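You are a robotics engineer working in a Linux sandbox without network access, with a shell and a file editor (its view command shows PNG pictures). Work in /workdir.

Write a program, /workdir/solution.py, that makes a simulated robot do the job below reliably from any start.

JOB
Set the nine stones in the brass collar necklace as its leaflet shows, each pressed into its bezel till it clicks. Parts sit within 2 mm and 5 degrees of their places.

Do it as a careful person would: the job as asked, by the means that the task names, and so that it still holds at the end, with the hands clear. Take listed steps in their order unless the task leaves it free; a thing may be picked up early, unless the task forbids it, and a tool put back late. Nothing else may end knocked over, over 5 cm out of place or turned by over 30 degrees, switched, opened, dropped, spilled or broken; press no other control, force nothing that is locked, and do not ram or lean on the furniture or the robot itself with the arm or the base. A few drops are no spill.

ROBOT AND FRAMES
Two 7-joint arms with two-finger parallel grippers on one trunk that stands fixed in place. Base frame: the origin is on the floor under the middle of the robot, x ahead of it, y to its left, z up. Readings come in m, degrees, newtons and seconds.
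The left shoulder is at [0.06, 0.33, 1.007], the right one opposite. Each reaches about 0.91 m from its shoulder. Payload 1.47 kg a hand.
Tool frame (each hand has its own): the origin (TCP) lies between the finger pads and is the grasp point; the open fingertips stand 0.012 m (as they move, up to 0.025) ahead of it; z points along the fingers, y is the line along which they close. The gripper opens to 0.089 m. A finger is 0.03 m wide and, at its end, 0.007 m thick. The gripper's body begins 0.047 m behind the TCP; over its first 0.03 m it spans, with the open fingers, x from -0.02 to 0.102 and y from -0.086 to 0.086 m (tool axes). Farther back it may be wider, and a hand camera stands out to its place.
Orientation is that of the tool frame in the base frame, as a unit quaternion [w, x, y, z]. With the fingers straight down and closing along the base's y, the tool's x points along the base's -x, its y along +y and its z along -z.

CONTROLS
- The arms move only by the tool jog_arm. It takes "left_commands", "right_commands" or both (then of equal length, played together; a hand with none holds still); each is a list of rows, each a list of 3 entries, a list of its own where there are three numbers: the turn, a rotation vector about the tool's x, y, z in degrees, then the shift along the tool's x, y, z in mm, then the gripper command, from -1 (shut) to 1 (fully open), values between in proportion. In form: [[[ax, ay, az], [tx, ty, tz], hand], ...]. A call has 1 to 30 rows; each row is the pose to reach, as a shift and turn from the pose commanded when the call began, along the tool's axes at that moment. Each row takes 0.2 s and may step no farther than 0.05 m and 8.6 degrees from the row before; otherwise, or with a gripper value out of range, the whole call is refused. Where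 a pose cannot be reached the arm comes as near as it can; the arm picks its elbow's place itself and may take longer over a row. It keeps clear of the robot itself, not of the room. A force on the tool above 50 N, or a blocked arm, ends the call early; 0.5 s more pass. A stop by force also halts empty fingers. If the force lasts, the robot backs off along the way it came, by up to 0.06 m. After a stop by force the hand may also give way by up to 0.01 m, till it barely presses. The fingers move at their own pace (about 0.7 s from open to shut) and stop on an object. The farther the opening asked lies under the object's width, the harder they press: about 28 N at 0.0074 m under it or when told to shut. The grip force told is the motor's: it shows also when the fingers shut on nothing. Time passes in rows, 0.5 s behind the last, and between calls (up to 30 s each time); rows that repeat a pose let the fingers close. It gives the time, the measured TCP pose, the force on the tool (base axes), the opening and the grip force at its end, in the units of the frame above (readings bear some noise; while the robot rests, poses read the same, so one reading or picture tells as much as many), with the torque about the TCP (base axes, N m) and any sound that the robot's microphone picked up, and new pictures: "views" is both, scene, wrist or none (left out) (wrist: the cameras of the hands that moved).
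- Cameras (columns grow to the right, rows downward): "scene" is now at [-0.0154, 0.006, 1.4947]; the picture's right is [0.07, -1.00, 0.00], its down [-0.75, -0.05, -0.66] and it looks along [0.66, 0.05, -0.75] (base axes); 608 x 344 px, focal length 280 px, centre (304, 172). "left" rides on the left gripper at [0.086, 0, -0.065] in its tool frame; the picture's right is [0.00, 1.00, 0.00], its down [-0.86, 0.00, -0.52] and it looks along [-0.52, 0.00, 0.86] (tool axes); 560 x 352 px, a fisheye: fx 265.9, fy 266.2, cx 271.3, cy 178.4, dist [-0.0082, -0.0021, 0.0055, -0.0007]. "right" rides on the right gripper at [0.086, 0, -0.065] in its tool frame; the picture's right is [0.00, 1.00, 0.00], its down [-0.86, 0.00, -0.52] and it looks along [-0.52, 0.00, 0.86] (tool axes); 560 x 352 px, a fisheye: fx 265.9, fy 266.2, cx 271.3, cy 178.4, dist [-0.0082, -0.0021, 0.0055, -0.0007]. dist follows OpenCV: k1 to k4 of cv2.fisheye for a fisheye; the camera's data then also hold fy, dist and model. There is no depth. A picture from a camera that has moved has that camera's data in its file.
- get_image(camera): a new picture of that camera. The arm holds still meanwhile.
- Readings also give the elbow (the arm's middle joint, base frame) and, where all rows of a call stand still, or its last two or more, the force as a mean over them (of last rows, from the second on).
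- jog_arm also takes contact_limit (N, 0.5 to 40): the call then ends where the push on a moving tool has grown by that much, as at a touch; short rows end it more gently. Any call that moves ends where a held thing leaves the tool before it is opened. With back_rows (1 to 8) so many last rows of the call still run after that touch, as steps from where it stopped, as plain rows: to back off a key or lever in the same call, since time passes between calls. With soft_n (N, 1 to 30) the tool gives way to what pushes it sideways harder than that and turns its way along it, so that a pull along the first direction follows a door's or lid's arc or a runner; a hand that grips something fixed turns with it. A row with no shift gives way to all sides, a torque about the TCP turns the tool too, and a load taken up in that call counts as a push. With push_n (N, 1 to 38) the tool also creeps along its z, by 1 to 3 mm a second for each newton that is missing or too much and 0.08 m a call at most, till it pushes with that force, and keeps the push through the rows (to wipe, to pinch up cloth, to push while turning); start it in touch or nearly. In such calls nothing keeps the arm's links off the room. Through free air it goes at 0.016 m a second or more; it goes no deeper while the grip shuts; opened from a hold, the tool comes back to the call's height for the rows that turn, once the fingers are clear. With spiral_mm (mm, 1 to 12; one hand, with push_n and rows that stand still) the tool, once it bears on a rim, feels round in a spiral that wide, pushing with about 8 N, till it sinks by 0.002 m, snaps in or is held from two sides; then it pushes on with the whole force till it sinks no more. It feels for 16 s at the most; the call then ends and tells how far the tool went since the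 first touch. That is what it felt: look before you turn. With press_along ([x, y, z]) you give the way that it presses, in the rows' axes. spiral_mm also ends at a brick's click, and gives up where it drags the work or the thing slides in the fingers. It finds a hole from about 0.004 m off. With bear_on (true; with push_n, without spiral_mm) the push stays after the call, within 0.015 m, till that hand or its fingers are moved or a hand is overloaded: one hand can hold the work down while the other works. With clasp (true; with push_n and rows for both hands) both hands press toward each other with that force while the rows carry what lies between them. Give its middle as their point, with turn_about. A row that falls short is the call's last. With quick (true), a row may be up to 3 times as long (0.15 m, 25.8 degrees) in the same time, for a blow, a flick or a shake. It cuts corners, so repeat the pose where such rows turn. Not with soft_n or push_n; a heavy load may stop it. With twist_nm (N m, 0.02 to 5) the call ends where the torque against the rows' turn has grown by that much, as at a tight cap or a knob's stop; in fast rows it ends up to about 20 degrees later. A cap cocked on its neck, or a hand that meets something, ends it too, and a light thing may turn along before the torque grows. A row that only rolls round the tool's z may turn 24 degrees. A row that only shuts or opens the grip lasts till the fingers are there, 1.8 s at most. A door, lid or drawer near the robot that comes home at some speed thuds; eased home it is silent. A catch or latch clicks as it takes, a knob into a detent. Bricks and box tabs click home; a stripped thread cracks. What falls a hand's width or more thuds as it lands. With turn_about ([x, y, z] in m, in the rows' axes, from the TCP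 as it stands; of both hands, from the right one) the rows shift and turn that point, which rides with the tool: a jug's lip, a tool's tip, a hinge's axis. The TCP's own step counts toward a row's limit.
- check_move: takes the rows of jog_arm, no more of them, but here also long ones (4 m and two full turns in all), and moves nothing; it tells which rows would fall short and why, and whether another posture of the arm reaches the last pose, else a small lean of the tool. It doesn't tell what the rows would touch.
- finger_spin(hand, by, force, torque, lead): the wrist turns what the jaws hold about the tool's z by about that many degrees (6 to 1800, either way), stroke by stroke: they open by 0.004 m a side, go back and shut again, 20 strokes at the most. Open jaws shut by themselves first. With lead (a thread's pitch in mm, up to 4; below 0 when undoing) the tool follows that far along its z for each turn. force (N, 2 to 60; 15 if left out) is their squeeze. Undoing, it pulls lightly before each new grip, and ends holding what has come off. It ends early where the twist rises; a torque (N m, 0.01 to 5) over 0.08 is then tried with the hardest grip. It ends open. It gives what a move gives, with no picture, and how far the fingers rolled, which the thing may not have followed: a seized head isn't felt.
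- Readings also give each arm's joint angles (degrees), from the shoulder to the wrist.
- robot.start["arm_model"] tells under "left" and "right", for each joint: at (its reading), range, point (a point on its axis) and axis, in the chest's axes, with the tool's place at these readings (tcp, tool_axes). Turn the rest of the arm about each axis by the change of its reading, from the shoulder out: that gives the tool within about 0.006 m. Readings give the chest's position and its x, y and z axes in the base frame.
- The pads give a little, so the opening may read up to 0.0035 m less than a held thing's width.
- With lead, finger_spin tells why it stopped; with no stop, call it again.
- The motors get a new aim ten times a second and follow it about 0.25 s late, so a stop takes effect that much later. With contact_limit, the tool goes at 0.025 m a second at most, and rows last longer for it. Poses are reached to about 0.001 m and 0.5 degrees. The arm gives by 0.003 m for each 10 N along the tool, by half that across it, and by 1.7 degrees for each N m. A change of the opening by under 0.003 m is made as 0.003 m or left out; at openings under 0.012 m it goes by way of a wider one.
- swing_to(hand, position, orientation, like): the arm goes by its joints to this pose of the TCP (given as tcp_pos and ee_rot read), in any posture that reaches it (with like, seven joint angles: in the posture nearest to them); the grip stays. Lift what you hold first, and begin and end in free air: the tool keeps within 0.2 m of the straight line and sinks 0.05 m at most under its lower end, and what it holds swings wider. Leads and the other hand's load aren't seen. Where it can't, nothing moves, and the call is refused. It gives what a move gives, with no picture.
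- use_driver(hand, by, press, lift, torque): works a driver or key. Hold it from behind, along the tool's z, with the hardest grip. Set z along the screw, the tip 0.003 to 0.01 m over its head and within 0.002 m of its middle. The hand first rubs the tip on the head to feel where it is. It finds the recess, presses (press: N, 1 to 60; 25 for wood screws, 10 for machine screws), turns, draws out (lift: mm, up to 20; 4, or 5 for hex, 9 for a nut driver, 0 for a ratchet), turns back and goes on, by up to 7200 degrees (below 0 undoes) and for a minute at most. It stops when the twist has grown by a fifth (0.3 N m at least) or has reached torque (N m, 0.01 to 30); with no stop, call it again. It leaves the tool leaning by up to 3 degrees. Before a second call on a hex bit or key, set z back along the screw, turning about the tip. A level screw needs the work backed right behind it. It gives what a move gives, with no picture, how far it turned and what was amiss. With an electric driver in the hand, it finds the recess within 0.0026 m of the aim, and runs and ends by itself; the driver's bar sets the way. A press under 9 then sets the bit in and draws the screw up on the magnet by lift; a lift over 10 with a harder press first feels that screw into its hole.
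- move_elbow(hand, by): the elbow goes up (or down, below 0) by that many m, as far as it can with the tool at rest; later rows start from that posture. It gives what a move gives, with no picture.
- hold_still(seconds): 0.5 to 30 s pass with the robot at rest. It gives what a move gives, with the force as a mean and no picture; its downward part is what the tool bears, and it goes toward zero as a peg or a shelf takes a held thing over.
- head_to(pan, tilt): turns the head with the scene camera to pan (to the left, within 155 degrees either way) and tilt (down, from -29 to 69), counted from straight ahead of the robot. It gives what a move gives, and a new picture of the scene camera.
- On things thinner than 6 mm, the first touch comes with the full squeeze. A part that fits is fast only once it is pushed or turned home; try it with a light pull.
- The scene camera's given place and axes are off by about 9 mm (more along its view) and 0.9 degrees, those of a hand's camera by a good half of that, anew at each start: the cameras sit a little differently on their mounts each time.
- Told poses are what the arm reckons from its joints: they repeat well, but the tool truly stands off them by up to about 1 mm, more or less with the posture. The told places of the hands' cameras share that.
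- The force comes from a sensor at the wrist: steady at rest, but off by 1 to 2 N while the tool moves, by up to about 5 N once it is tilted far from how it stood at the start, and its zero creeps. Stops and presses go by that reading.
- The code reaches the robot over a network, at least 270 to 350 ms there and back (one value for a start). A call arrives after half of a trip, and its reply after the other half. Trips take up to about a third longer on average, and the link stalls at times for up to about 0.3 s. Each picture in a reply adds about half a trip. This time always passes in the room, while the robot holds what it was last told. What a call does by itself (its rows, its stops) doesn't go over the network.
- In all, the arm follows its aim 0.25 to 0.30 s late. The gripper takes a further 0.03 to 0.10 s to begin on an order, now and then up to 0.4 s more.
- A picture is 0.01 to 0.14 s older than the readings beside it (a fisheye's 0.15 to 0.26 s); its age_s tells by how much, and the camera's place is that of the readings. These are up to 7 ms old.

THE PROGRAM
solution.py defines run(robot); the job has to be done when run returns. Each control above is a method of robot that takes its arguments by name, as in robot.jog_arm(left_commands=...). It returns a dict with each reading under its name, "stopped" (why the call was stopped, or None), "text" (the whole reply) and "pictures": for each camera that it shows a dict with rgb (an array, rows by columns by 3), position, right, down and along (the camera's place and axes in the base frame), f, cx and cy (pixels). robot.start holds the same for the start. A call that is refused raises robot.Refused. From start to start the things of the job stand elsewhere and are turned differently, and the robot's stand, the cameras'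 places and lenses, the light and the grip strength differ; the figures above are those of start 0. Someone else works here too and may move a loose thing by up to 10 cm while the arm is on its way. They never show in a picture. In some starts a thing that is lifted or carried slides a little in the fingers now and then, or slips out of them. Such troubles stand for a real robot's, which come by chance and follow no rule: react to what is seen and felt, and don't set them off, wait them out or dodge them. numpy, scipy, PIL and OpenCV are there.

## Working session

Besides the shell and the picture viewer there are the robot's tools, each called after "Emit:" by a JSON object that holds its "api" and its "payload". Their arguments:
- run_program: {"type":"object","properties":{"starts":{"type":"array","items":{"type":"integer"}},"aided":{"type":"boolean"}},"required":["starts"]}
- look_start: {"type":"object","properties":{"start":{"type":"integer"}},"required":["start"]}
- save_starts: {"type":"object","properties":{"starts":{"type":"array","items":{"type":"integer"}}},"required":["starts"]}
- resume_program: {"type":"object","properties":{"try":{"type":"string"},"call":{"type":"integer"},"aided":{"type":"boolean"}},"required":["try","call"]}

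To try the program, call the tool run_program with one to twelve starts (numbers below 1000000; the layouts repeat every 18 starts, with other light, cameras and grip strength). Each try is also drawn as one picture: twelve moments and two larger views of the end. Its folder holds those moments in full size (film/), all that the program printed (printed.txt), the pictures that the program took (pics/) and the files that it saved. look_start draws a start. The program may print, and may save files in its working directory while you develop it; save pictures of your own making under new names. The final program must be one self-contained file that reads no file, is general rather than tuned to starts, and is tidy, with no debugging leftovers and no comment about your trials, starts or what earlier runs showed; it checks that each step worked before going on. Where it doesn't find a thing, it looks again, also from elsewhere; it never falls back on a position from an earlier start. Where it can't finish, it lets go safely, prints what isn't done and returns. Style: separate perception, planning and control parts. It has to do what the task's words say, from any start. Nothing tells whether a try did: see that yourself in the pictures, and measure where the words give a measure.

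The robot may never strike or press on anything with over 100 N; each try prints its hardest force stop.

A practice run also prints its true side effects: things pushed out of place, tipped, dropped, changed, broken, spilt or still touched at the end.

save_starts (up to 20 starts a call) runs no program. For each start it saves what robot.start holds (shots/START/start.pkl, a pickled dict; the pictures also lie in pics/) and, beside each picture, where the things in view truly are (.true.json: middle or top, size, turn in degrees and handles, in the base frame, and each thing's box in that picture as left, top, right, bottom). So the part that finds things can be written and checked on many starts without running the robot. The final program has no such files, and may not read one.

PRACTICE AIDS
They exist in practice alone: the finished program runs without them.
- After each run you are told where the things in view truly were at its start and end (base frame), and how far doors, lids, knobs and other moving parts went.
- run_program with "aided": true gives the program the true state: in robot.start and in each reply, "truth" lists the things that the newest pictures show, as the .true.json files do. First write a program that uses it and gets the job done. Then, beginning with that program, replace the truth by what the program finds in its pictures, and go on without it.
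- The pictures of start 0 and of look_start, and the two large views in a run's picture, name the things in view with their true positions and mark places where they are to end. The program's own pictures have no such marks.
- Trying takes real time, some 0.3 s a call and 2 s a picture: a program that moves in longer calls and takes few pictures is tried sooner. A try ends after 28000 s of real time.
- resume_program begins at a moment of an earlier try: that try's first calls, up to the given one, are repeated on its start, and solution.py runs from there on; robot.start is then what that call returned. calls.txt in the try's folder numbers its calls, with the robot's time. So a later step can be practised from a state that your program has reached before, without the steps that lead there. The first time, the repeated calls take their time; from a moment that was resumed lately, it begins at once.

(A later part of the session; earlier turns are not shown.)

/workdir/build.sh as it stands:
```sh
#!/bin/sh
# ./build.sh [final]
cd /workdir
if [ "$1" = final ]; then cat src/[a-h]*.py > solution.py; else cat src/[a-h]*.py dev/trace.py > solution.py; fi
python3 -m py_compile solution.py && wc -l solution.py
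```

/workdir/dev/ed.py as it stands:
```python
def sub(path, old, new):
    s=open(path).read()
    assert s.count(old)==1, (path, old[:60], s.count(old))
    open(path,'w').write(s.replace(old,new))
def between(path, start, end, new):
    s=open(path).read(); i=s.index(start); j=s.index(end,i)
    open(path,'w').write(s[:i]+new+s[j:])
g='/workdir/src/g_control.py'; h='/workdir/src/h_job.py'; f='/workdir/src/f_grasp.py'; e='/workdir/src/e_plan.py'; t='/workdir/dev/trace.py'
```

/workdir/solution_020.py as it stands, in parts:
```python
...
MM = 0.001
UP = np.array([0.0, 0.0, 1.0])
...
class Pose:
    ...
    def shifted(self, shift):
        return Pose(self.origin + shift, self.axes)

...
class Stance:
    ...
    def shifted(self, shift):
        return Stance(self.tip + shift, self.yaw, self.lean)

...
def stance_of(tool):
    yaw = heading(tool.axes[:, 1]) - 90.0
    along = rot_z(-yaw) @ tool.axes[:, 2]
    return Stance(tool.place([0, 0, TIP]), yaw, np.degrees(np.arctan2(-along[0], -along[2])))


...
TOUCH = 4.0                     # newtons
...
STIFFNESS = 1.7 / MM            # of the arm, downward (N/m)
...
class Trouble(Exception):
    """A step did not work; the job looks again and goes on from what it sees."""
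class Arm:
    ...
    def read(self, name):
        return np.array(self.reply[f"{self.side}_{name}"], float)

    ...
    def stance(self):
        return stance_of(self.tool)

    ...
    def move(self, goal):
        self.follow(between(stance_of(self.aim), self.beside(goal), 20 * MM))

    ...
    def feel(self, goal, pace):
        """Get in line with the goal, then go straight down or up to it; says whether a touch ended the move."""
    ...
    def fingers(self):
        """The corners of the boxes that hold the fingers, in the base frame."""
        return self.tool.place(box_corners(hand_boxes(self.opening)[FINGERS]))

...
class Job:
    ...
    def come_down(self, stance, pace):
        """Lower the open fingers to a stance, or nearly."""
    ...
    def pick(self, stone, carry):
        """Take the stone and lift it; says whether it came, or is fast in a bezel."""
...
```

View /tmp/end.png

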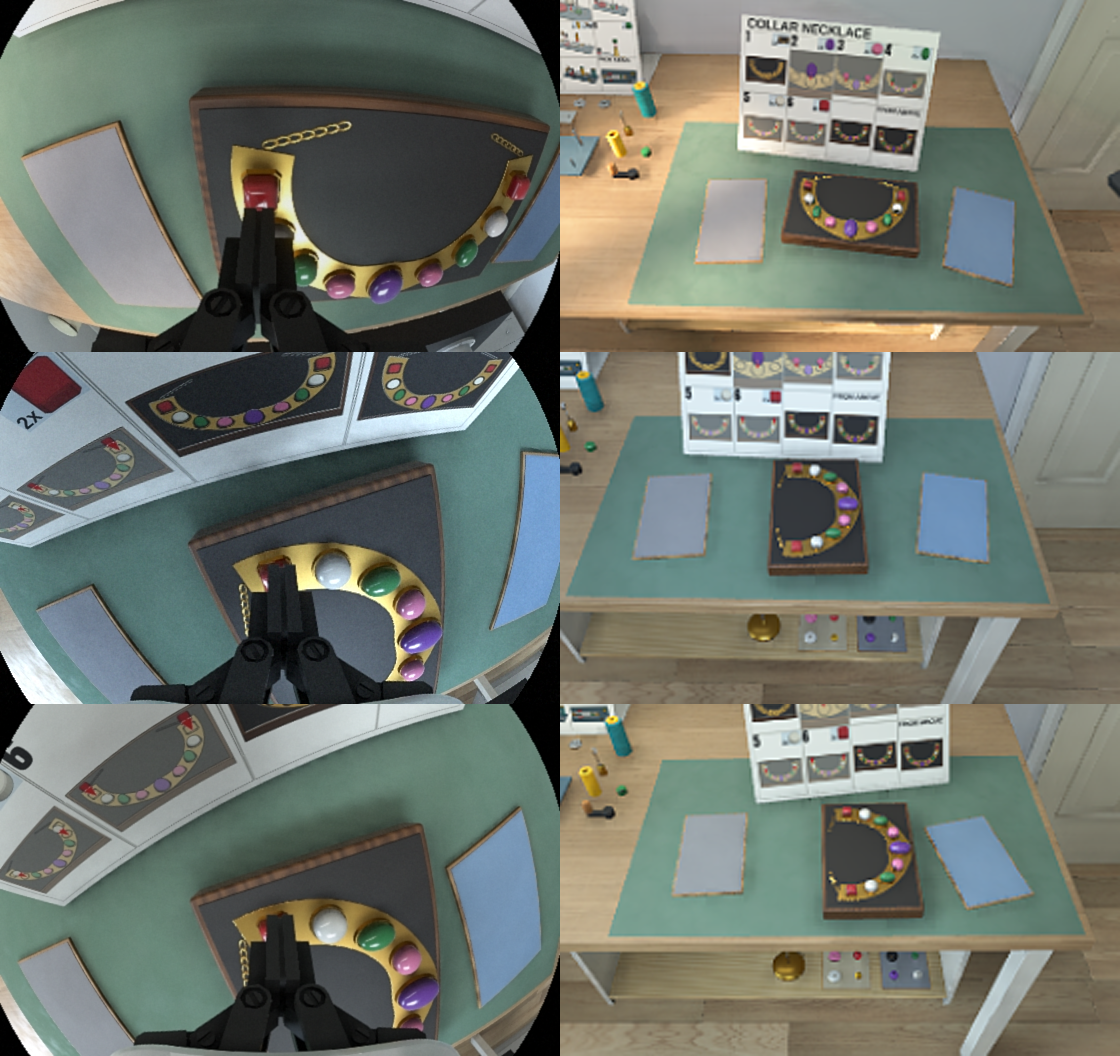

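```bash
cd /workdir && python3 - <<'EOF'
import glob,cv2,numpy as np,re
d='runs/022_start2012'
ps=sorted([p for p in glob.glob(d+'/pics/*.png') if 'scene' not in p],key=lambda p:int(re.findall(r'(\d+)_[a-z]+\.png',p)[0]))
print([p.split('/')[-1][:-4] for p in ps[18:66]])
ims=[]
for p in ps[24:64]:
    a=cv2.resize(cv2.imread(p),(280,176),interpolation=cv2.INTER_AREA); cv2.putText(a,p.split('/')[-1][:-4],(4,16),0,.55,(0,255,255),2); ims.append(a)
cv2.imwrite('/tmp/m.png',np.vstack([np.hstack(ims[i:i+5]) for i in range(0,40,5)]))
EOF
```

```text
['051_left', '056_left', '059_left', '061_left', '064_left', '070_left', '077_left', '087_left', '107_right', '110_right', '112_right', '118_right', '129_right', '131_right', '133_right', '135_right', '141_left', '144_left', '146_left', '152_left', '157_left', '166_left', '180_left', '182_left', '185_left', '187_left', '192_right', '194_right', '196_right', '202_right', '209_right', '218_right', '232_right', '234_right', '236_right', '241_right', '247_right', '258_left', '260_left', '262_left', '268_left', '274_left', '285_left', '287_left', '289_left', '297_left', '302_left', '313_left']
```

View /tmp/m.png

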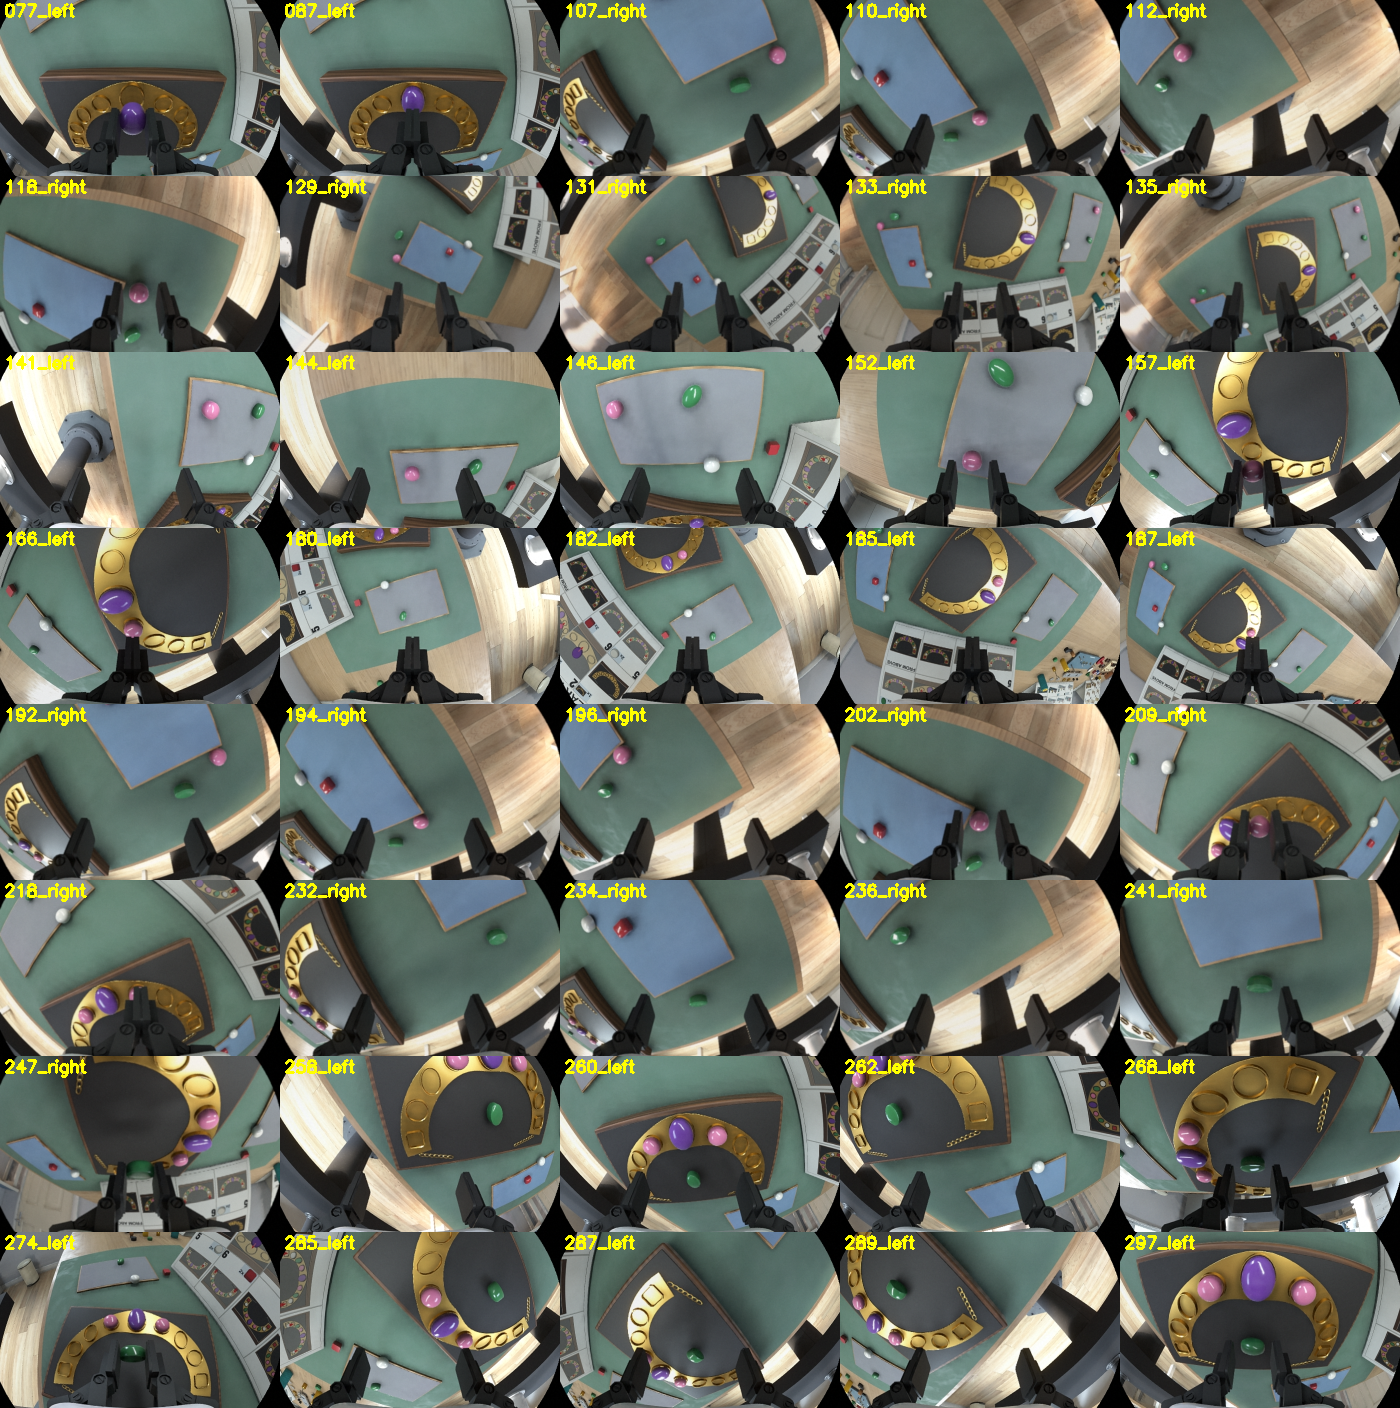

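```bash
cd /workdir && ./build.sh
```

```text
2107 solution.py
```

Emit:
{"api": "run_program", "payload": {"starts": [2012,2014], "aided": true}}

```text
start 2012: the program ran to its end; ended at 1023 s after 494 calls; force stops 0; side effects: none; picture: runs/023_start2012/film.png
truly, at the start (base frame, m): brass collar on its setting block middle [0.585, 0.123, 0.758], turned 160.0 degrees; square red stone middle [0.732, 0.328, 0.747], turned -4.0 degrees; round white stone middle [0.709, -0.085, 0.751], turned 70.0 degrees; oval green stone middle [0.525, -0.131, 0.747], turned -17.0 degrees; round pink stone middle [0.526, 0.408, 0.753], turned -28.0 degrees; large purple stone middle [0.52, 0.322, 0.753], turned -65.0 degrees; round pink stone middle [0.531, -0.194, 0.747], turned 111.0 degrees; oval green stone middle [0.622, 0.408, 0.753], turned 140.0 degrees; round white stone middle [0.639, 0.312, 0.753], turned -76.0 degrees; square red stone middle [0.667, -0.123, 0.753], turned 83.0 degrees; grey stone board middle [0.6, 0.376, 0.743], turned -93.0 degrees; blue stone board middle [0.66, -0.15, 0.743], turned -97.0 degrees
truly, at the end (base frame, m): brass collar on its setting block middle [0.586, 0.123, 0.758], turned 160.0 degrees; square red stone middle [0.665, 0.055, 0.779], turned -20.0 degrees; round white stone middle [0.5, 0.152, 0.779], turned 102.0 degrees; oval green stone middle [0.529, 0.173, 0.779], turned 160.0 degrees; round pink stone middle [0.564, 0.183, 0.779], turned -135.0 degrees; large purple stone middle [0.606, 0.177, 0.779], turned -20.0 degrees; round pink stone middle [0.641, 0.155, 0.779], turned -147.0 degrees; oval green stone middle [0.661, 0.125, 0.779], turned -21.0 degrees; round white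 stone middle [0.67, 0.09, 0.779], turned -40.0 degrees; square red stone middle [0.481, 0.122, 0.779], turned -110.0 degrees; grey stone board middle [0.6, 0.376, 0.743], turned -93.0 degrees
All nine stones are set.

start 2014: the program ran to its end; ended at 1036 s after 511 calls; force stops 0; side effects: none; picture: runs/023_start2014/film.png
truly, at the start (base frame, m): brass collar on its setting block middle [0.519, -0.076, 0.758], turned -96.0 degrees; square red stone middle [0.546, 0.243, 0.751], turned -110.0 degrees; round white stone middle [0.584, -0.304, 0.753], turned -108.0 degrees; oval green stone middle [0.608, -0.365, 0.747], turned -21.0 degrees; round pink stone middle [0.529, 0.133, 0.753], turned 15.0 degrees; large purple stone middle [0.483, 0.129, 0.753], turned -10.0 degrees; round pink stone middle [0.469, -0.307, 0.753], turned 129.0 degrees; oval green stone middle [0.612, 0.24, 0.751], turned 95.0 degrees; round white stone middle [0.395, 0.122, 0.751], turned -17.0 degrees; square red stone middle [0.44, -0.341, 0.753], turned -80.0 degrees; grey stone board middle [0.504, 0.17, 0.743], turned -87.0 degrees; blue stone board middle [0.481, -0.339, 0.743], turned -107.0 degrees; necklace leaflet middle [0.768, -0.034, 0.873], turned -98.0 degrees; crank handle middle [0.615, 0.429, 0.759], turned -90.0 degrees
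truly, at the end (base frame, m): brass collar on its setting block middle [0.519, -0.076, 0.758], turned -96.0 degrees; square red stone middle [0.545, -0.177, 0.779], turned -96.0 degrees; round white stone middle [0.511, -0.166, 0.779], turned -59.0 degrees; oval green stone middle [0.484, -0.143, 0.779], turned 84.0 degrees; round pink stone middle [0.475, -0.03, 0.779], turned 21.0 degrees; large purple stone middle [0.462, -0.069, 0.779], turned 83.0 degrees; round pink stone middle [0.466, -0.111, 0.779], turned 124.0 degrees; oval green stone middle [0.499, -0.003, 0.779], turned 83.0 degrees; round white stone middle [0.531, 0.014, 0.779], turned -67.0 degrees; square red stone middle [0.567, 0.017, 0.779], turned 84.0 degrees; blue stone board middle [0.481, -0.339, 0.743], turned -107.0 degrees; crank handle middle [0.615, 0.429, 0.759], turned -90.0 degrees; empty yellow core middle [0.685, 0.46, 0.771], turned -90.0 degrees; grey stone board middle [0.504, 0.17, 0.743], turned -87.0 degrees; winder base middle [0.665, 0.675, 0.773], turned -90.0 degrees
All nine stones are set.
```

```bash
cd /workdir && sed -n 102,124p runs/022_start2012/calls.txt; grep -n "examine\|= plan\|locate\|opening\|check pic" runs/023_start2012/trace.txt | sed -n 9,20p | cut -c1-260; cat > solution.py <<'EOF'
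def run(robot):
    print("\n".join(l[:260] for l in robot.start["text"].splitlines() if not l.startswith(("left", "chest", "head"))))
EOF
```

```text
102 196.1 s get_image
103 198.2 s jog_arm
104 198.6 s get_image
105 201.1 s jog_arm
106 201.4 s get_image
107 203.5 s jog_arm
108 203.9 s get_image
109 210.8 s jog_arm
110 213.4 s jog_arm
111 219.3 s jog_arm
112 220.6 s jog_arm
113 220.9 s get_image
114 223.6 s jog_arm
115 224.0 s get_image
116 226.6 s jog_arm
117 227.0 s get_image
118 228.9 s jog_arm
119 231.1 s jog_arm
120 233.9 s jog_arm
121 237.1 s jog_arm
122 237.4 s get_image
123 241.7 s jog_arm
124 243.9 s jog_arm
26:[60 109]     check pic 22 (array([-0.5, -0.2, -0. ]), np.float64(1.3)) [0.66, 0.65]
31:[64 118]     opening 31.8 -> 31.7 S([605.5 178.3 777.6] y-110.4 l0.1)
34:[66 121]     opening 0.0 -> 0.0 S([605.  178.6 808. ] y-110.4 l0.1)
45:[79 143] > examine (pink, [ 531.3 -191.8  752. ])
46:[81 151]     opening 88.8 -> 88.7 S([ 359.  -469.3  969.9] y-75.1 l0.2)
49:[88 164]     locate pic 26 [(55, 0.6), (123, 0.56), (6, 0.78), (5, 0.8), (5, 0.78), (5, 0.81), (176, 0.68), (176, 0.51), (6, 0.78), (0, 0.82)] TRUE ([0.531, -0.194, 0.747], 111.0, 0)
50:[88 164]   = examine Stone(pink P([ 530.6 -193.9  747.9] y-1.3 t0.0) flat=True low 740.4)
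51:[88 164]   = plan Carry(2.3 right S([ 532.8 -203.2  748.2] y103.7 l18.0) -> S([648.8 159.7 779.4] y-155.0 l18.0) bezel)
53:[90 169]     opening 32.3 -> 32.8 S([ 430.7 -234.7  807.8] y143.7 l-0.1)
54:[93 174]     check pic 27 (array([ 0.1, -0.5,  0. ]), np.float64(-0.0)) [0.78, 0.77]
55:[95 181]     opening 0.0 -> 21.2 S([ 535.  -202.6  750.6] y103.5 l17.9)
59:[98 186]     check pic 28 (array([-0.3, -0.3,  0. ]), np.float64(-0.0)) [0.52, 0.53]
```

Emit:
{"api": "resume_program", "payload": {"try": "022_start2012", "call": 111}}

```text
start 2012: the program ran to its end; ended at 219 s after 0 calls; force stops 1, the hardest at 50 N; side effects: none; picture: runs/024_start2012/film.png
truly, at the start (base frame, m): brass collar on its setting block middle [0.585, 0.123, 0.758], turned 160.0 degrees; square red stone middle [0.732, 0.328, 0.747], turned -4.0 degrees; round white stone middle [0.709, -0.085, 0.751], turned 70.0 degrees; oval green stone middle [0.525, -0.131, 0.747], turned -17.0 degrees; round pink stone middle [0.526, 0.408, 0.753], turned -28.0 degrees; large purple stone middle [0.52, 0.322, 0.753], turned -65.0 degrees; round pink stone middle [0.531, -0.194, 0.747], turned 111.0 degrees; oval green stone middle [0.622, 0.408, 0.753], turned 140.0 degrees; round white stone middle [0.639, 0.312, 0.753], turned -76.0 degrees; square red stone middle [0.667, -0.123, 0.753], turned 83.0 degrees; grey stone board middle [0.6, 0.376, 0.743], turned -93.0 degrees; blue stone board middle [0.66, -0.15, 0.743], turned -97.0 degrees
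truly, at the end (base frame, m): brass collar on its setting block middle [0.585, 0.123, 0.758], turned 160.0 degrees; square red stone middle [0.732, 0.328, 0.747], turned -4.0 degrees; round white stone middle [0.709, -0.085, 0.751], turned 68.0 degrees; oval green stone middle [0.525, -0.131, 0.747], turned -17.0 degrees; round pink stone middle [0.526, 0.408, 0.753], turned -28.0 degrees; large purple stone middle [0.605, 0.178, 0.779], turned -20.0 degrees; round pink stone middle [0.539, -0.192, 0.747], turned 103.0 degrees; oval green stone middle [0.622, 0.408, 0.753], turned 140.0 degrees; round white stone middle [0.639, 0.312, 0.753], turned -76.0 degrees; square red stone middle [0.665, -0.124, 0.753], turned 85.0 degrees; grey stone board middle [0.6, 0.376, 0.743], turned -93.0 degrees; crank handle middle [0.715, 0.629, 0.759], turned -90.0 degrees; spindle cap middle [0.785, 0.6, 0.747], turned 90.0 degrees
time_s: 219.3
right_tcp_pos: [0.3595, -0.4699, 0.9948]
right_ee_rot: [0.0, 0.609, 0.793, 0.001]
right_ft_force: [-0.1, 0.0, 0.3]
right_ft_torque: [-0.01, -0.02, -0.01]
right_opening: 0.032
right_grasp_force: 0.0
right_joint angles: [-16.9, -28.8, -7.0, 139.1, -3.5, 69.4, -126.7]
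right_elbow: [-0.033, -0.3079, 1.2891]
stops so far: 1, the hardest at 50 N
```

```bash
cd /workdir && sed -n 88,101p runs/022_start2012/calls.txt
```

```text
88 165.2 s get_image
89 167.9 s jog_arm
90 169.8 s jog_arm
91 172.1 s jog_arm
92 175.4 s jog_arm
93 175.9 s get_image
94 180.4 s jog_arm
95 181.9 s jog_arm
96 184.4 s jog_arm
97 186.2 s jog_arm
98 187.5 s jog_arm
99 188.5 s swing_to
100 194.4 s jog_arm
101 195.7 s jog_arm
```

Emit:
{"api": "resume_program", "payload": {"try": "022_start2012", "call": 94}}

```text
start 2012: the program ran to its end; ended at 181 s after 0 calls; force stops 0; side effects: stone board b is still touched; picture: runs/025_start2012/film.png
truly, at the start (base frame, m): brass collar on its setting block middle [0.585, 0.123, 0.758], turned 160.0 degrees; square red stone middle [0.732, 0.328, 0.747], turned -4.0 degrees; round white stone middle [0.709, -0.085, 0.751], turned 70.0 degrees; oval green stone middle [0.525, -0.131, 0.747], turned -17.0 degrees; round pink stone middle [0.526, 0.408, 0.753], turned -28.0 degrees; large purple stone middle [0.52, 0.322, 0.753], turned -65.0 degrees; round pink stone middle [0.531, -0.194, 0.747], turned 111.0 degrees; oval green stone middle [0.622, 0.408, 0.753], turned 140.0 degrees; round white stone middle [0.639, 0.312, 0.753], turned -76.0 degrees; square red stone middle [0.667, -0.123, 0.753], turned 83.0 degrees; grey stone board middle [0.6, 0.376, 0.743], turned -93.0 degrees; blue stone board middle [0.66, -0.15, 0.743], turned -97.0 degrees
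truly, at the end (base frame, m): brass collar on its setting block middle [0.585, 0.123, 0.758], turned 160.0 degrees; square red stone middle [0.732, 0.328, 0.747], turned -4.0 degrees; round white stone middle [0.709, -0.086, 0.751], turned 70.0 degrees; oval green stone middle [0.525, -0.131, 0.747], turned -17.0 degrees; round pink stone middle [0.526, 0.408, 0.753], turned -28.0 degrees; large purple stone middle [0.605, 0.178, 0.779], turned -20.0 degrees; round pink stone middle [0.531, -0.194, 0.747], turned 111.0 degrees; oval green stone middle [0.622, 0.408, 0.753], turned 140.0 degrees; round white stone middle [0.639, 0.312, 0.753], turned -76.0 degrees; square red stone middle [0.667, -0.123, 0.753], turned 83.0 degrees; blue stone board middle [0.66, -0.15, 0.743], turned -97.0 degrees; grey stone board middle [0.6, 0.376, 0.743], turned -93.0 degrees
time_s: 180.4
right_tcp_pos: [0.5328, -0.1952, 0.7736]
right_ee_rot: [0.092, 0.776, -0.611, 0.124]
right_ft_force: [-0.8, -0.7, 3.3]
right_ft_torque: [0.02, -0.08, 0.02]
right_opening: 0.0328
right_grasp_force: 0.0
right_joint angles: [10.0, 24.3, 12.0, 120.3, -34.1, 43.1, 124.2]
right_elbow: [0.223, -0.2899, 1.2531]
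right joints allow a turn about the tool's z of: [110.0, -320.0]
```

Emit:
{"api": "resume_program", "payload": {"try": "022_start2012", "call": 96}}

```text
start 2012: the program ran to its end; ended at 185 s after 0 calls; force stops 1, the hardest at 50 N; side effects: none; picture: runs/026_start2012/film.png
truly, at the start (base frame, m): brass collar on its setting block middle [0.585, 0.123, 0.758], turned 160.0 degrees; square red stone middle [0.732, 0.328, 0.747], turned -4.0 degrees; round white stone middle [0.709, -0.085, 0.751], turned 70.0 degrees; oval green stone middle [0.525, -0.131, 0.747], turned -17.0 degrees; round pink stone middle [0.526, 0.408, 0.753], turned -28.0 degrees; large purple stone middle [0.52, 0.322, 0.753], turned -65.0 degrees; round pink stone middle [0.531, -0.194, 0.747], turned 111.0 degrees; oval green stone middle [0.622, 0.408, 0.753], turned 140.0 degrees; round white stone middle [0.639, 0.312, 0.753], turned -76.0 degrees; square red stone middle [0.667, -0.123, 0.753], turned 83.0 degrees; grey stone board middle [0.6, 0.376, 0.743], turned -93.0 degrees; blue stone board middle [0.66, -0.15, 0.743], turned -97.0 degrees
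truly, at the end (base frame, m): brass collar on its setting block middle [0.585, 0.123, 0.758], turned 160.0 degrees; square red stone middle [0.732, 0.328, 0.747], turned -4.0 degrees; round white stone middle [0.709, -0.085, 0.751], turned 68.0 degrees; oval green stone middle [0.525, -0.131, 0.747], turned -17.0 degrees; round pink stone middle [0.526, 0.408, 0.753], turned -28.0 degrees; large purple stone middle [0.605, 0.178, 0.779], turned -20.0 degrees; round pink stone middle [0.539, -0.192, 0.747], turned 103.0 degrees; oval green stone middle [0.622, 0.408, 0.753], turned 140.0 degrees; round white stone middle [0.639, 0.312, 0.753], turned -76.0 degrees; square red stone middle [0.665, -0.124, 0.753], turned 85.0 degrees; blue stone board middle [0.66, -0.151, 0.743], turned -96.0 degrees; grey stone board middle [0.6, 0.376, 0.743], turned -93.0 degrees
time_s: 184.4
right_tcp_pos: [0.5335, -0.1915, 0.7803]
right_ee_rot: [0.09, 0.778, -0.61, 0.123]
right_ft_force: [-0.3, -0.2, 0.0]
right_mean force: [-0.34, -0.21, 0.31]
right_ft_torque: [0.03, -0.04, 0.03]
right_opening: 0.032
right_grasp_force: 0.1
right_joint angles: [10.0, 23.7, 12.4, 120.0, -33.3, 43.8, 123.5]
right_elbow: [0.2199, -0.29, 1.2549]
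right joints allow a turn about the tool's z of: [110.0, -320.0]
stops so far: 1, the hardest at 50 N
```

```bash
cd /workdir && cp solution_020.py solution.py && python3 - <<'EOF'
import glob,re
n=0
for p in sorted(glob.glob('runs/01[3-9]_start*/trace.txt')+glob.glob('runs/02[13]_start*/trace.txt')):
    L=open(p).read().split('\n')
    for i,l in enumerate(L):
        if '> pick' in l:
            n+=1; out=[]
            for m in L[i+1:i+14]:
                if ' jog ' in m: out.append(re.sub(r'\s+',' ',m)[:150])
                if 'opening 0.0' in m: out.append(re.sub(r'\s+',' ',m)[:100]); break
                if 'TROUBLE' in m: break
            if any(' jog ' in o for o in out):
                print(p[5:-10],re.sub(r'\s+',' ',l)[:210]); [print('     ',o) for o in out]
print(n)
EOF
```

```text
013_start0 [402 764] > pick (Stone(green P([751. 261.2 753.3] y50.1 t0.0) flat=True low 745.8), Carry(4.7 left S([758.3 255.1 755.3] y140.1 l18.0) -> S([710.8 -25.1 781.4] y91.2 l18.0) bezel))
      [409 780] jog l [] [753.2 259.7 783.9] F [-1.0, -0.6, 5.8] op 0.0129 []
      [409 780] opening 0.0 -> 12.9 S([759.3 254.8 760.2] y140.2 l18.2)
015_start0 [241 462] > pick (Stone(green P([ 621.1 -245.4 753.5] y3.8 t0.0) flat=True low 746.0), Carry(3.0 right S([ 621.8 -254.9 755.5] y93.8 l18.0) -> S([716.4 -3.9 781.5] y-87.7 l18.0) bezel))
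      [248 481] jog r [] [ 621.6 -244.5 786.1] F [-0.8, 0.6, 2.9] op 0.0 ['stopped in row 3 (right hand): the held thing left the tool; the commanded pose i
      [248 481] opening 0.0 -> 0.0 S([ 622.4 -251.9 762.2] y93.3 l17.3)
015_start11 [301 611] > pick (Stone(green P([502.1 -30.2 777.4] y89.7 t0.0) flat=True low 769.9), Carry(13.0 left S([502.1 -38.9 782.4] y89.7 l30.0) -> S([463.4 33.1 783.9] y86.0 l30.0) bezel))
      [310 638] jog l [] [504.3 -25. 808.2] F [-1.2, 0.1, 6.7] op 0.0 []
      [310 638] opening 0.0 -> 0.0 S([504.3 -37.5 786.6] y89.8 l30.1)
019_start14 [88 167] > pick (Stone(pink P([ 531.1 -194.2 747.4] y-7.3 t180.0) flat=False low 739.9), Carry(9.5 right S([ 531. -194. 746.9] y102.7 l-24.0) -> S([579.6 108.7 782.5] y-75.0 l60.0) pad))
      [94 188] jog r ['contact_limit'] [ 533.5 -204.3 774.5] F [-0.6, -0.2, 0.7] op 0.0329 ['stopped in row 16 (right hand): touch']
      [95 190] jog r ['contact_limit'] [ 533.8 -204.3 774.4] F [0.3, -0.6, 1.0] op 0.0329 ['stopped in row 5 (right hand): touch']
019_start14 [633 1334] > pick (Stone(red P([729.4 327.4 751.3] y-2.8 t21.9) flat=False low 741.2), Carry(3.6 left S([729.4 327.8 747. ] y-22.8 l0.0) -> S([581.4 108.6 775.1] y-135.0 l18.0) pad))
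      [635 1339] jog l [] [796.6 356.8 832.3] F [-0.1, 0.3, 0.4] op 0.034 ['stopped in row 3 (left hand): the held thing left the tool; the commanded pose i
      [641 1352] opening 0.0 -> 21.7 S([729.7 326.6 746.8] y-22.7 l-0.1)
019_start2 [216 430] > pick (Stone(pink P([494.9 304.2 752.9] y-2.6 t180.0) flat=False low 745.4), Carry(10.3 left S([493.7 305.3 754.5] y137.4 l-30.0) -> S([603.9 18.2 782.5] y60.0 l54.0) pad))
      [223 450] jog l [] [504.4 294.9 779.6] F [1.0, -0.6, 5.1] op 0.0209 ['stopped in row 1 (left hand): the force on the tool passed its limit at 50 N (th
      [223 450] opening 0.0 -> 20.9 S([495.4 303.4 757.9] y137.3 l-29.7)
019_start6 [405 800] > pick (Stone(green P([540. -52.3 777.6] y78.4 t180.0) flat=False low 770.1), Carry(11.9 left S([539.8 -50.3 777.1] y-81.6 l-24.0) -> S([578. -32.3 782.8] y60.0 l60.0) pad))
      [411 815] jog l [] [539.4 -40.1 803.4] F [0.1, 0.1, 4.8] op 0.0 []
      [411 815] opening 0.0 -> 0.0 S([541. -50.2 780.6] y-81.6 l-24.2)
019_start7 [384 796] > pick (Stone(white P([ 627.1 -228.9 753.5] y-5.1 t180.0) flat=False low 746.0), Carry(8.1 right S([ 628.1 -225.3 751.6] y-105.1 l-18.0) -> S([576.2 -2.9 784.8] y-75.0 l66.0) pad))
      [391 814] jog r [] [ 631. -216.7 779.4] F [-0.9, -0.3, 4.9] op 0.016 []
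      [391 814] opening 0.0 -> 16.0 S([ 629.2 -224.4 755.7] y-104.9 l-18.3)
019_start7 [412 852] > pick (Stone(white P([526.5 277.3 753.2] y0.9 t180.0) flat=False low 745.7), Carry(7.8 left S([529.6 274.8 751.6] y140.9 l-18.0) -> S([577.7 -3.5 785.7] y-120.0 l66.0) pad))
      [419 872] jog l [] [537.6 269.9 778.4] F [0.5, -0.2, 4.7] op 0.0176 []
      [419 872] opening 0.0 -> 17.6 S([531.8 274.8 754.6] y140.9 l-17.7)
023_start2012 [418 849] > pick (Stone(red P([732.5 328.4 747.4] y86.6 t179.2) flat=False low 739.9), Carry(8.4 left S([732.2 324.5 745.5] y86.6 l-18.0) -> S([581. 111. 785.] y-105.0 l66.0) pad))
      [420 855] jog l [] [798.8 357.4 832.5] F [-0.8, 0.5, -0.3] op 0.0281 ['stopped in row 2 (left hand): the held thing left the tool; the commanded pose 
      [427 876] opening 0.0 -> 18.0 S([732. 324.7 745. ] y86.7 l-18.0)
773
```

```bash
cd /workdir && cat > solution.py <<'EOF'
import numpy as np
from scipy.spatial.transform import Rotation
def run(robot):
    w,x,y,z=robot.start["right_ee_rot"]; R=Rotation.from_quat([x,y,z,w]).as_matrix()
    g=2*0.0324/0.0888-1
    def show(n,r): print(n,r["right_tcp_pos"],r["right_ft_force"],r["right_opening"],r["stopped"])
    up=lambda mm:(R.T@[0,0,mm]).tolist()
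    show("up",robot.jog_arm(right_commands=[[[0,0,0],up(2.6),g]]*2))
    show("shut",robot.jog_arm(right_commands=[[[0,0,0],[0,0,0],-1]]*3))
    show("lift",robot.jog_arm(right_commands=[[[0,0,0],up(k),-1] for k in (15,30,30)]))
EOF
```

```text
(no output)
```

Emit:
{"api": "resume_program", "payload": {"try": "022_start2012", "call": 94}}

```text
start 2012: the program ran to its end; ended at 185 s after 3 calls; force stops 0; side effects: stone is still touched; picture: runs/027_start2012/film.png
truly, at the start (base frame, m): brass collar on its setting block middle [0.585, 0.123, 0.758], turned 160.0 degrees; square red stone middle [0.732, 0.328, 0.747], turned -4.0 degrees; round white stone middle [0.709, -0.085, 0.751], turned 70.0 degrees; oval green stone middle [0.525, -0.131, 0.747], turned -17.0 degrees; round pink stone middle [0.526, 0.408, 0.753], turned -28.0 degrees; large purple stone middle [0.52, 0.322, 0.753], turned -65.0 degrees; round pink stone middle [0.531, -0.194, 0.747], turned 111.0 degrees; oval green stone middle [0.622, 0.408, 0.753], turned 140.0 degrees; round white stone middle [0.639, 0.312, 0.753], turned -76.0 degrees; square red stone middle [0.667, -0.123, 0.753], turned 83.0 degrees; grey stone board middle [0.6, 0.376, 0.743], turned -93.0 degrees; blue stone board middle [0.66, -0.15, 0.743], turned -97.0 degrees
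truly, at the end (base frame, m): brass collar on its setting block middle [0.585, 0.123, 0.758], turned 160.0 degrees; square red stone middle [0.732, 0.328, 0.747], turned -4.0 degrees; round white stone middle [0.709, -0.085, 0.751], turned 69.0 degrees; oval green stone middle [0.525, -0.131, 0.747], turned -17.0 degrees; round pink stone middle [0.526, 0.408, 0.753], turned -28.0 degrees; large purple stone middle [0.605, 0.178, 0.779], turned -20.0 degrees; round pink stone middle [0.532, -0.194, 0.776], turned 113.0 degrees; oval green stone middle [0.622, 0.408, 0.753], turned 140.0 degrees; round white stone middle [0.639, 0.312, 0.753], turned -76.0 degrees; square red stone middle [0.667, -0.123, 0.753], turned 83.0 degrees; blue stone board middle [0.66, -0.151, 0.743], turned -97.0 degrees; grey stone board middle [0.6, 0.376, 0.743], turned -93.0 degrees
up [0.532, -0.1952, 0.774] [0.0, -0.2, 0.8] 0.0328 None
shut [0.5327, -0.1939, 0.7764] [0.0, 0.6, 4.2] 0.0203 None
lift [0.5319, -0.1947, 0.8041] [-0.6, -0.4, -0.2] 0.0203 None
```

```bash
cd /workdir/dev && python3 - <<'EOF'
from ed import *
between(h,'    def come_down(','    def pick(','''    def come_down(self, stance, pace):
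        """Lower the open fingers to a stance, or nearly, and leave them bearing on nothing."""
        arm = self.arm
        unloaded = arm.read("ft_force")[2]
        touched = arm.feel(stance, pace)
        bearing = max(arm.read("ft_force")[2] - unloaded, 0.0)
        if touched and arm.stance.tip[2] > stance.tip[2] + min(1.5 + 0.5 * len(self.table.bumps), 3.5) * MM:
            self.table.bumps.append(arm.fingers()[:2].mean(1) - UP * 10 * MM)
            raise Trouble("something is in the way of the fingers")
        if touched or bearing > TOUCH / 2:
            arm.move(stance_of(arm.aim).shifted(UP * (0.5 * MM + (0.0 if touched else bearing / STIFFNESS))))

''')
EOF
cd /workdir && ./build.sh final && python3 dev/lint.py; awk 'length>120' solution.py; diff solution_020.py solution.py; grep -n -i "start \|trial\|run 0\|truth\|open(\|pickle\|debug" solution.py
```

```text
1989 solution.py
unused def run
1787c1787
<         """Lower the open fingers to a stance, or nearly."""
---
>         """Lower the open fingers to a stance, or nearly, and leave them bearing on nothing."""
1789,1793c1789,1796
<         if arm.feel(stance, pace):
<             if arm.stance.tip[2] > stance.tip[2] + min(1.5 + 0.5 * len(self.table.bumps), 3.5) * MM:
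<                 self.table.bumps.append(arm.fingers()[:2].mean(1) - UP * 10 * MM)
<                 raise Trouble("something is in the way of the fingers")
<             arm.move(stance_of(arm.aim).shifted(UP * 0.5 * MM))
---
>         unloaded = arm.read("ft_force")[2]
>         touched = arm.feel(stance, pace)
>         bearing = max(arm.read("ft_force")[2] - unloaded, 0.0)
>         if touched and arm.stance.tip[2] > stance.tip[2] + min(1.5 + 0.5 * len(self.table.bumps), 3.5) * MM:
>             self.table.bumps.append(arm.fingers()[:2].mean(1) - UP * 10 * MM)
>             raise Trouble("something is in the way of the fingers")
>         if touched or bearing > TOUCH / 2:
>             arm.move(stance_of(arm.aim).shifted(UP * (0.5 * MM + (0.0 if touched else bearing / STIFFNESS))))
938:    """The goal with its yaw counted on from the start the way round that the last joint allows."""
1402:        start = stance_of(self.aim)
```

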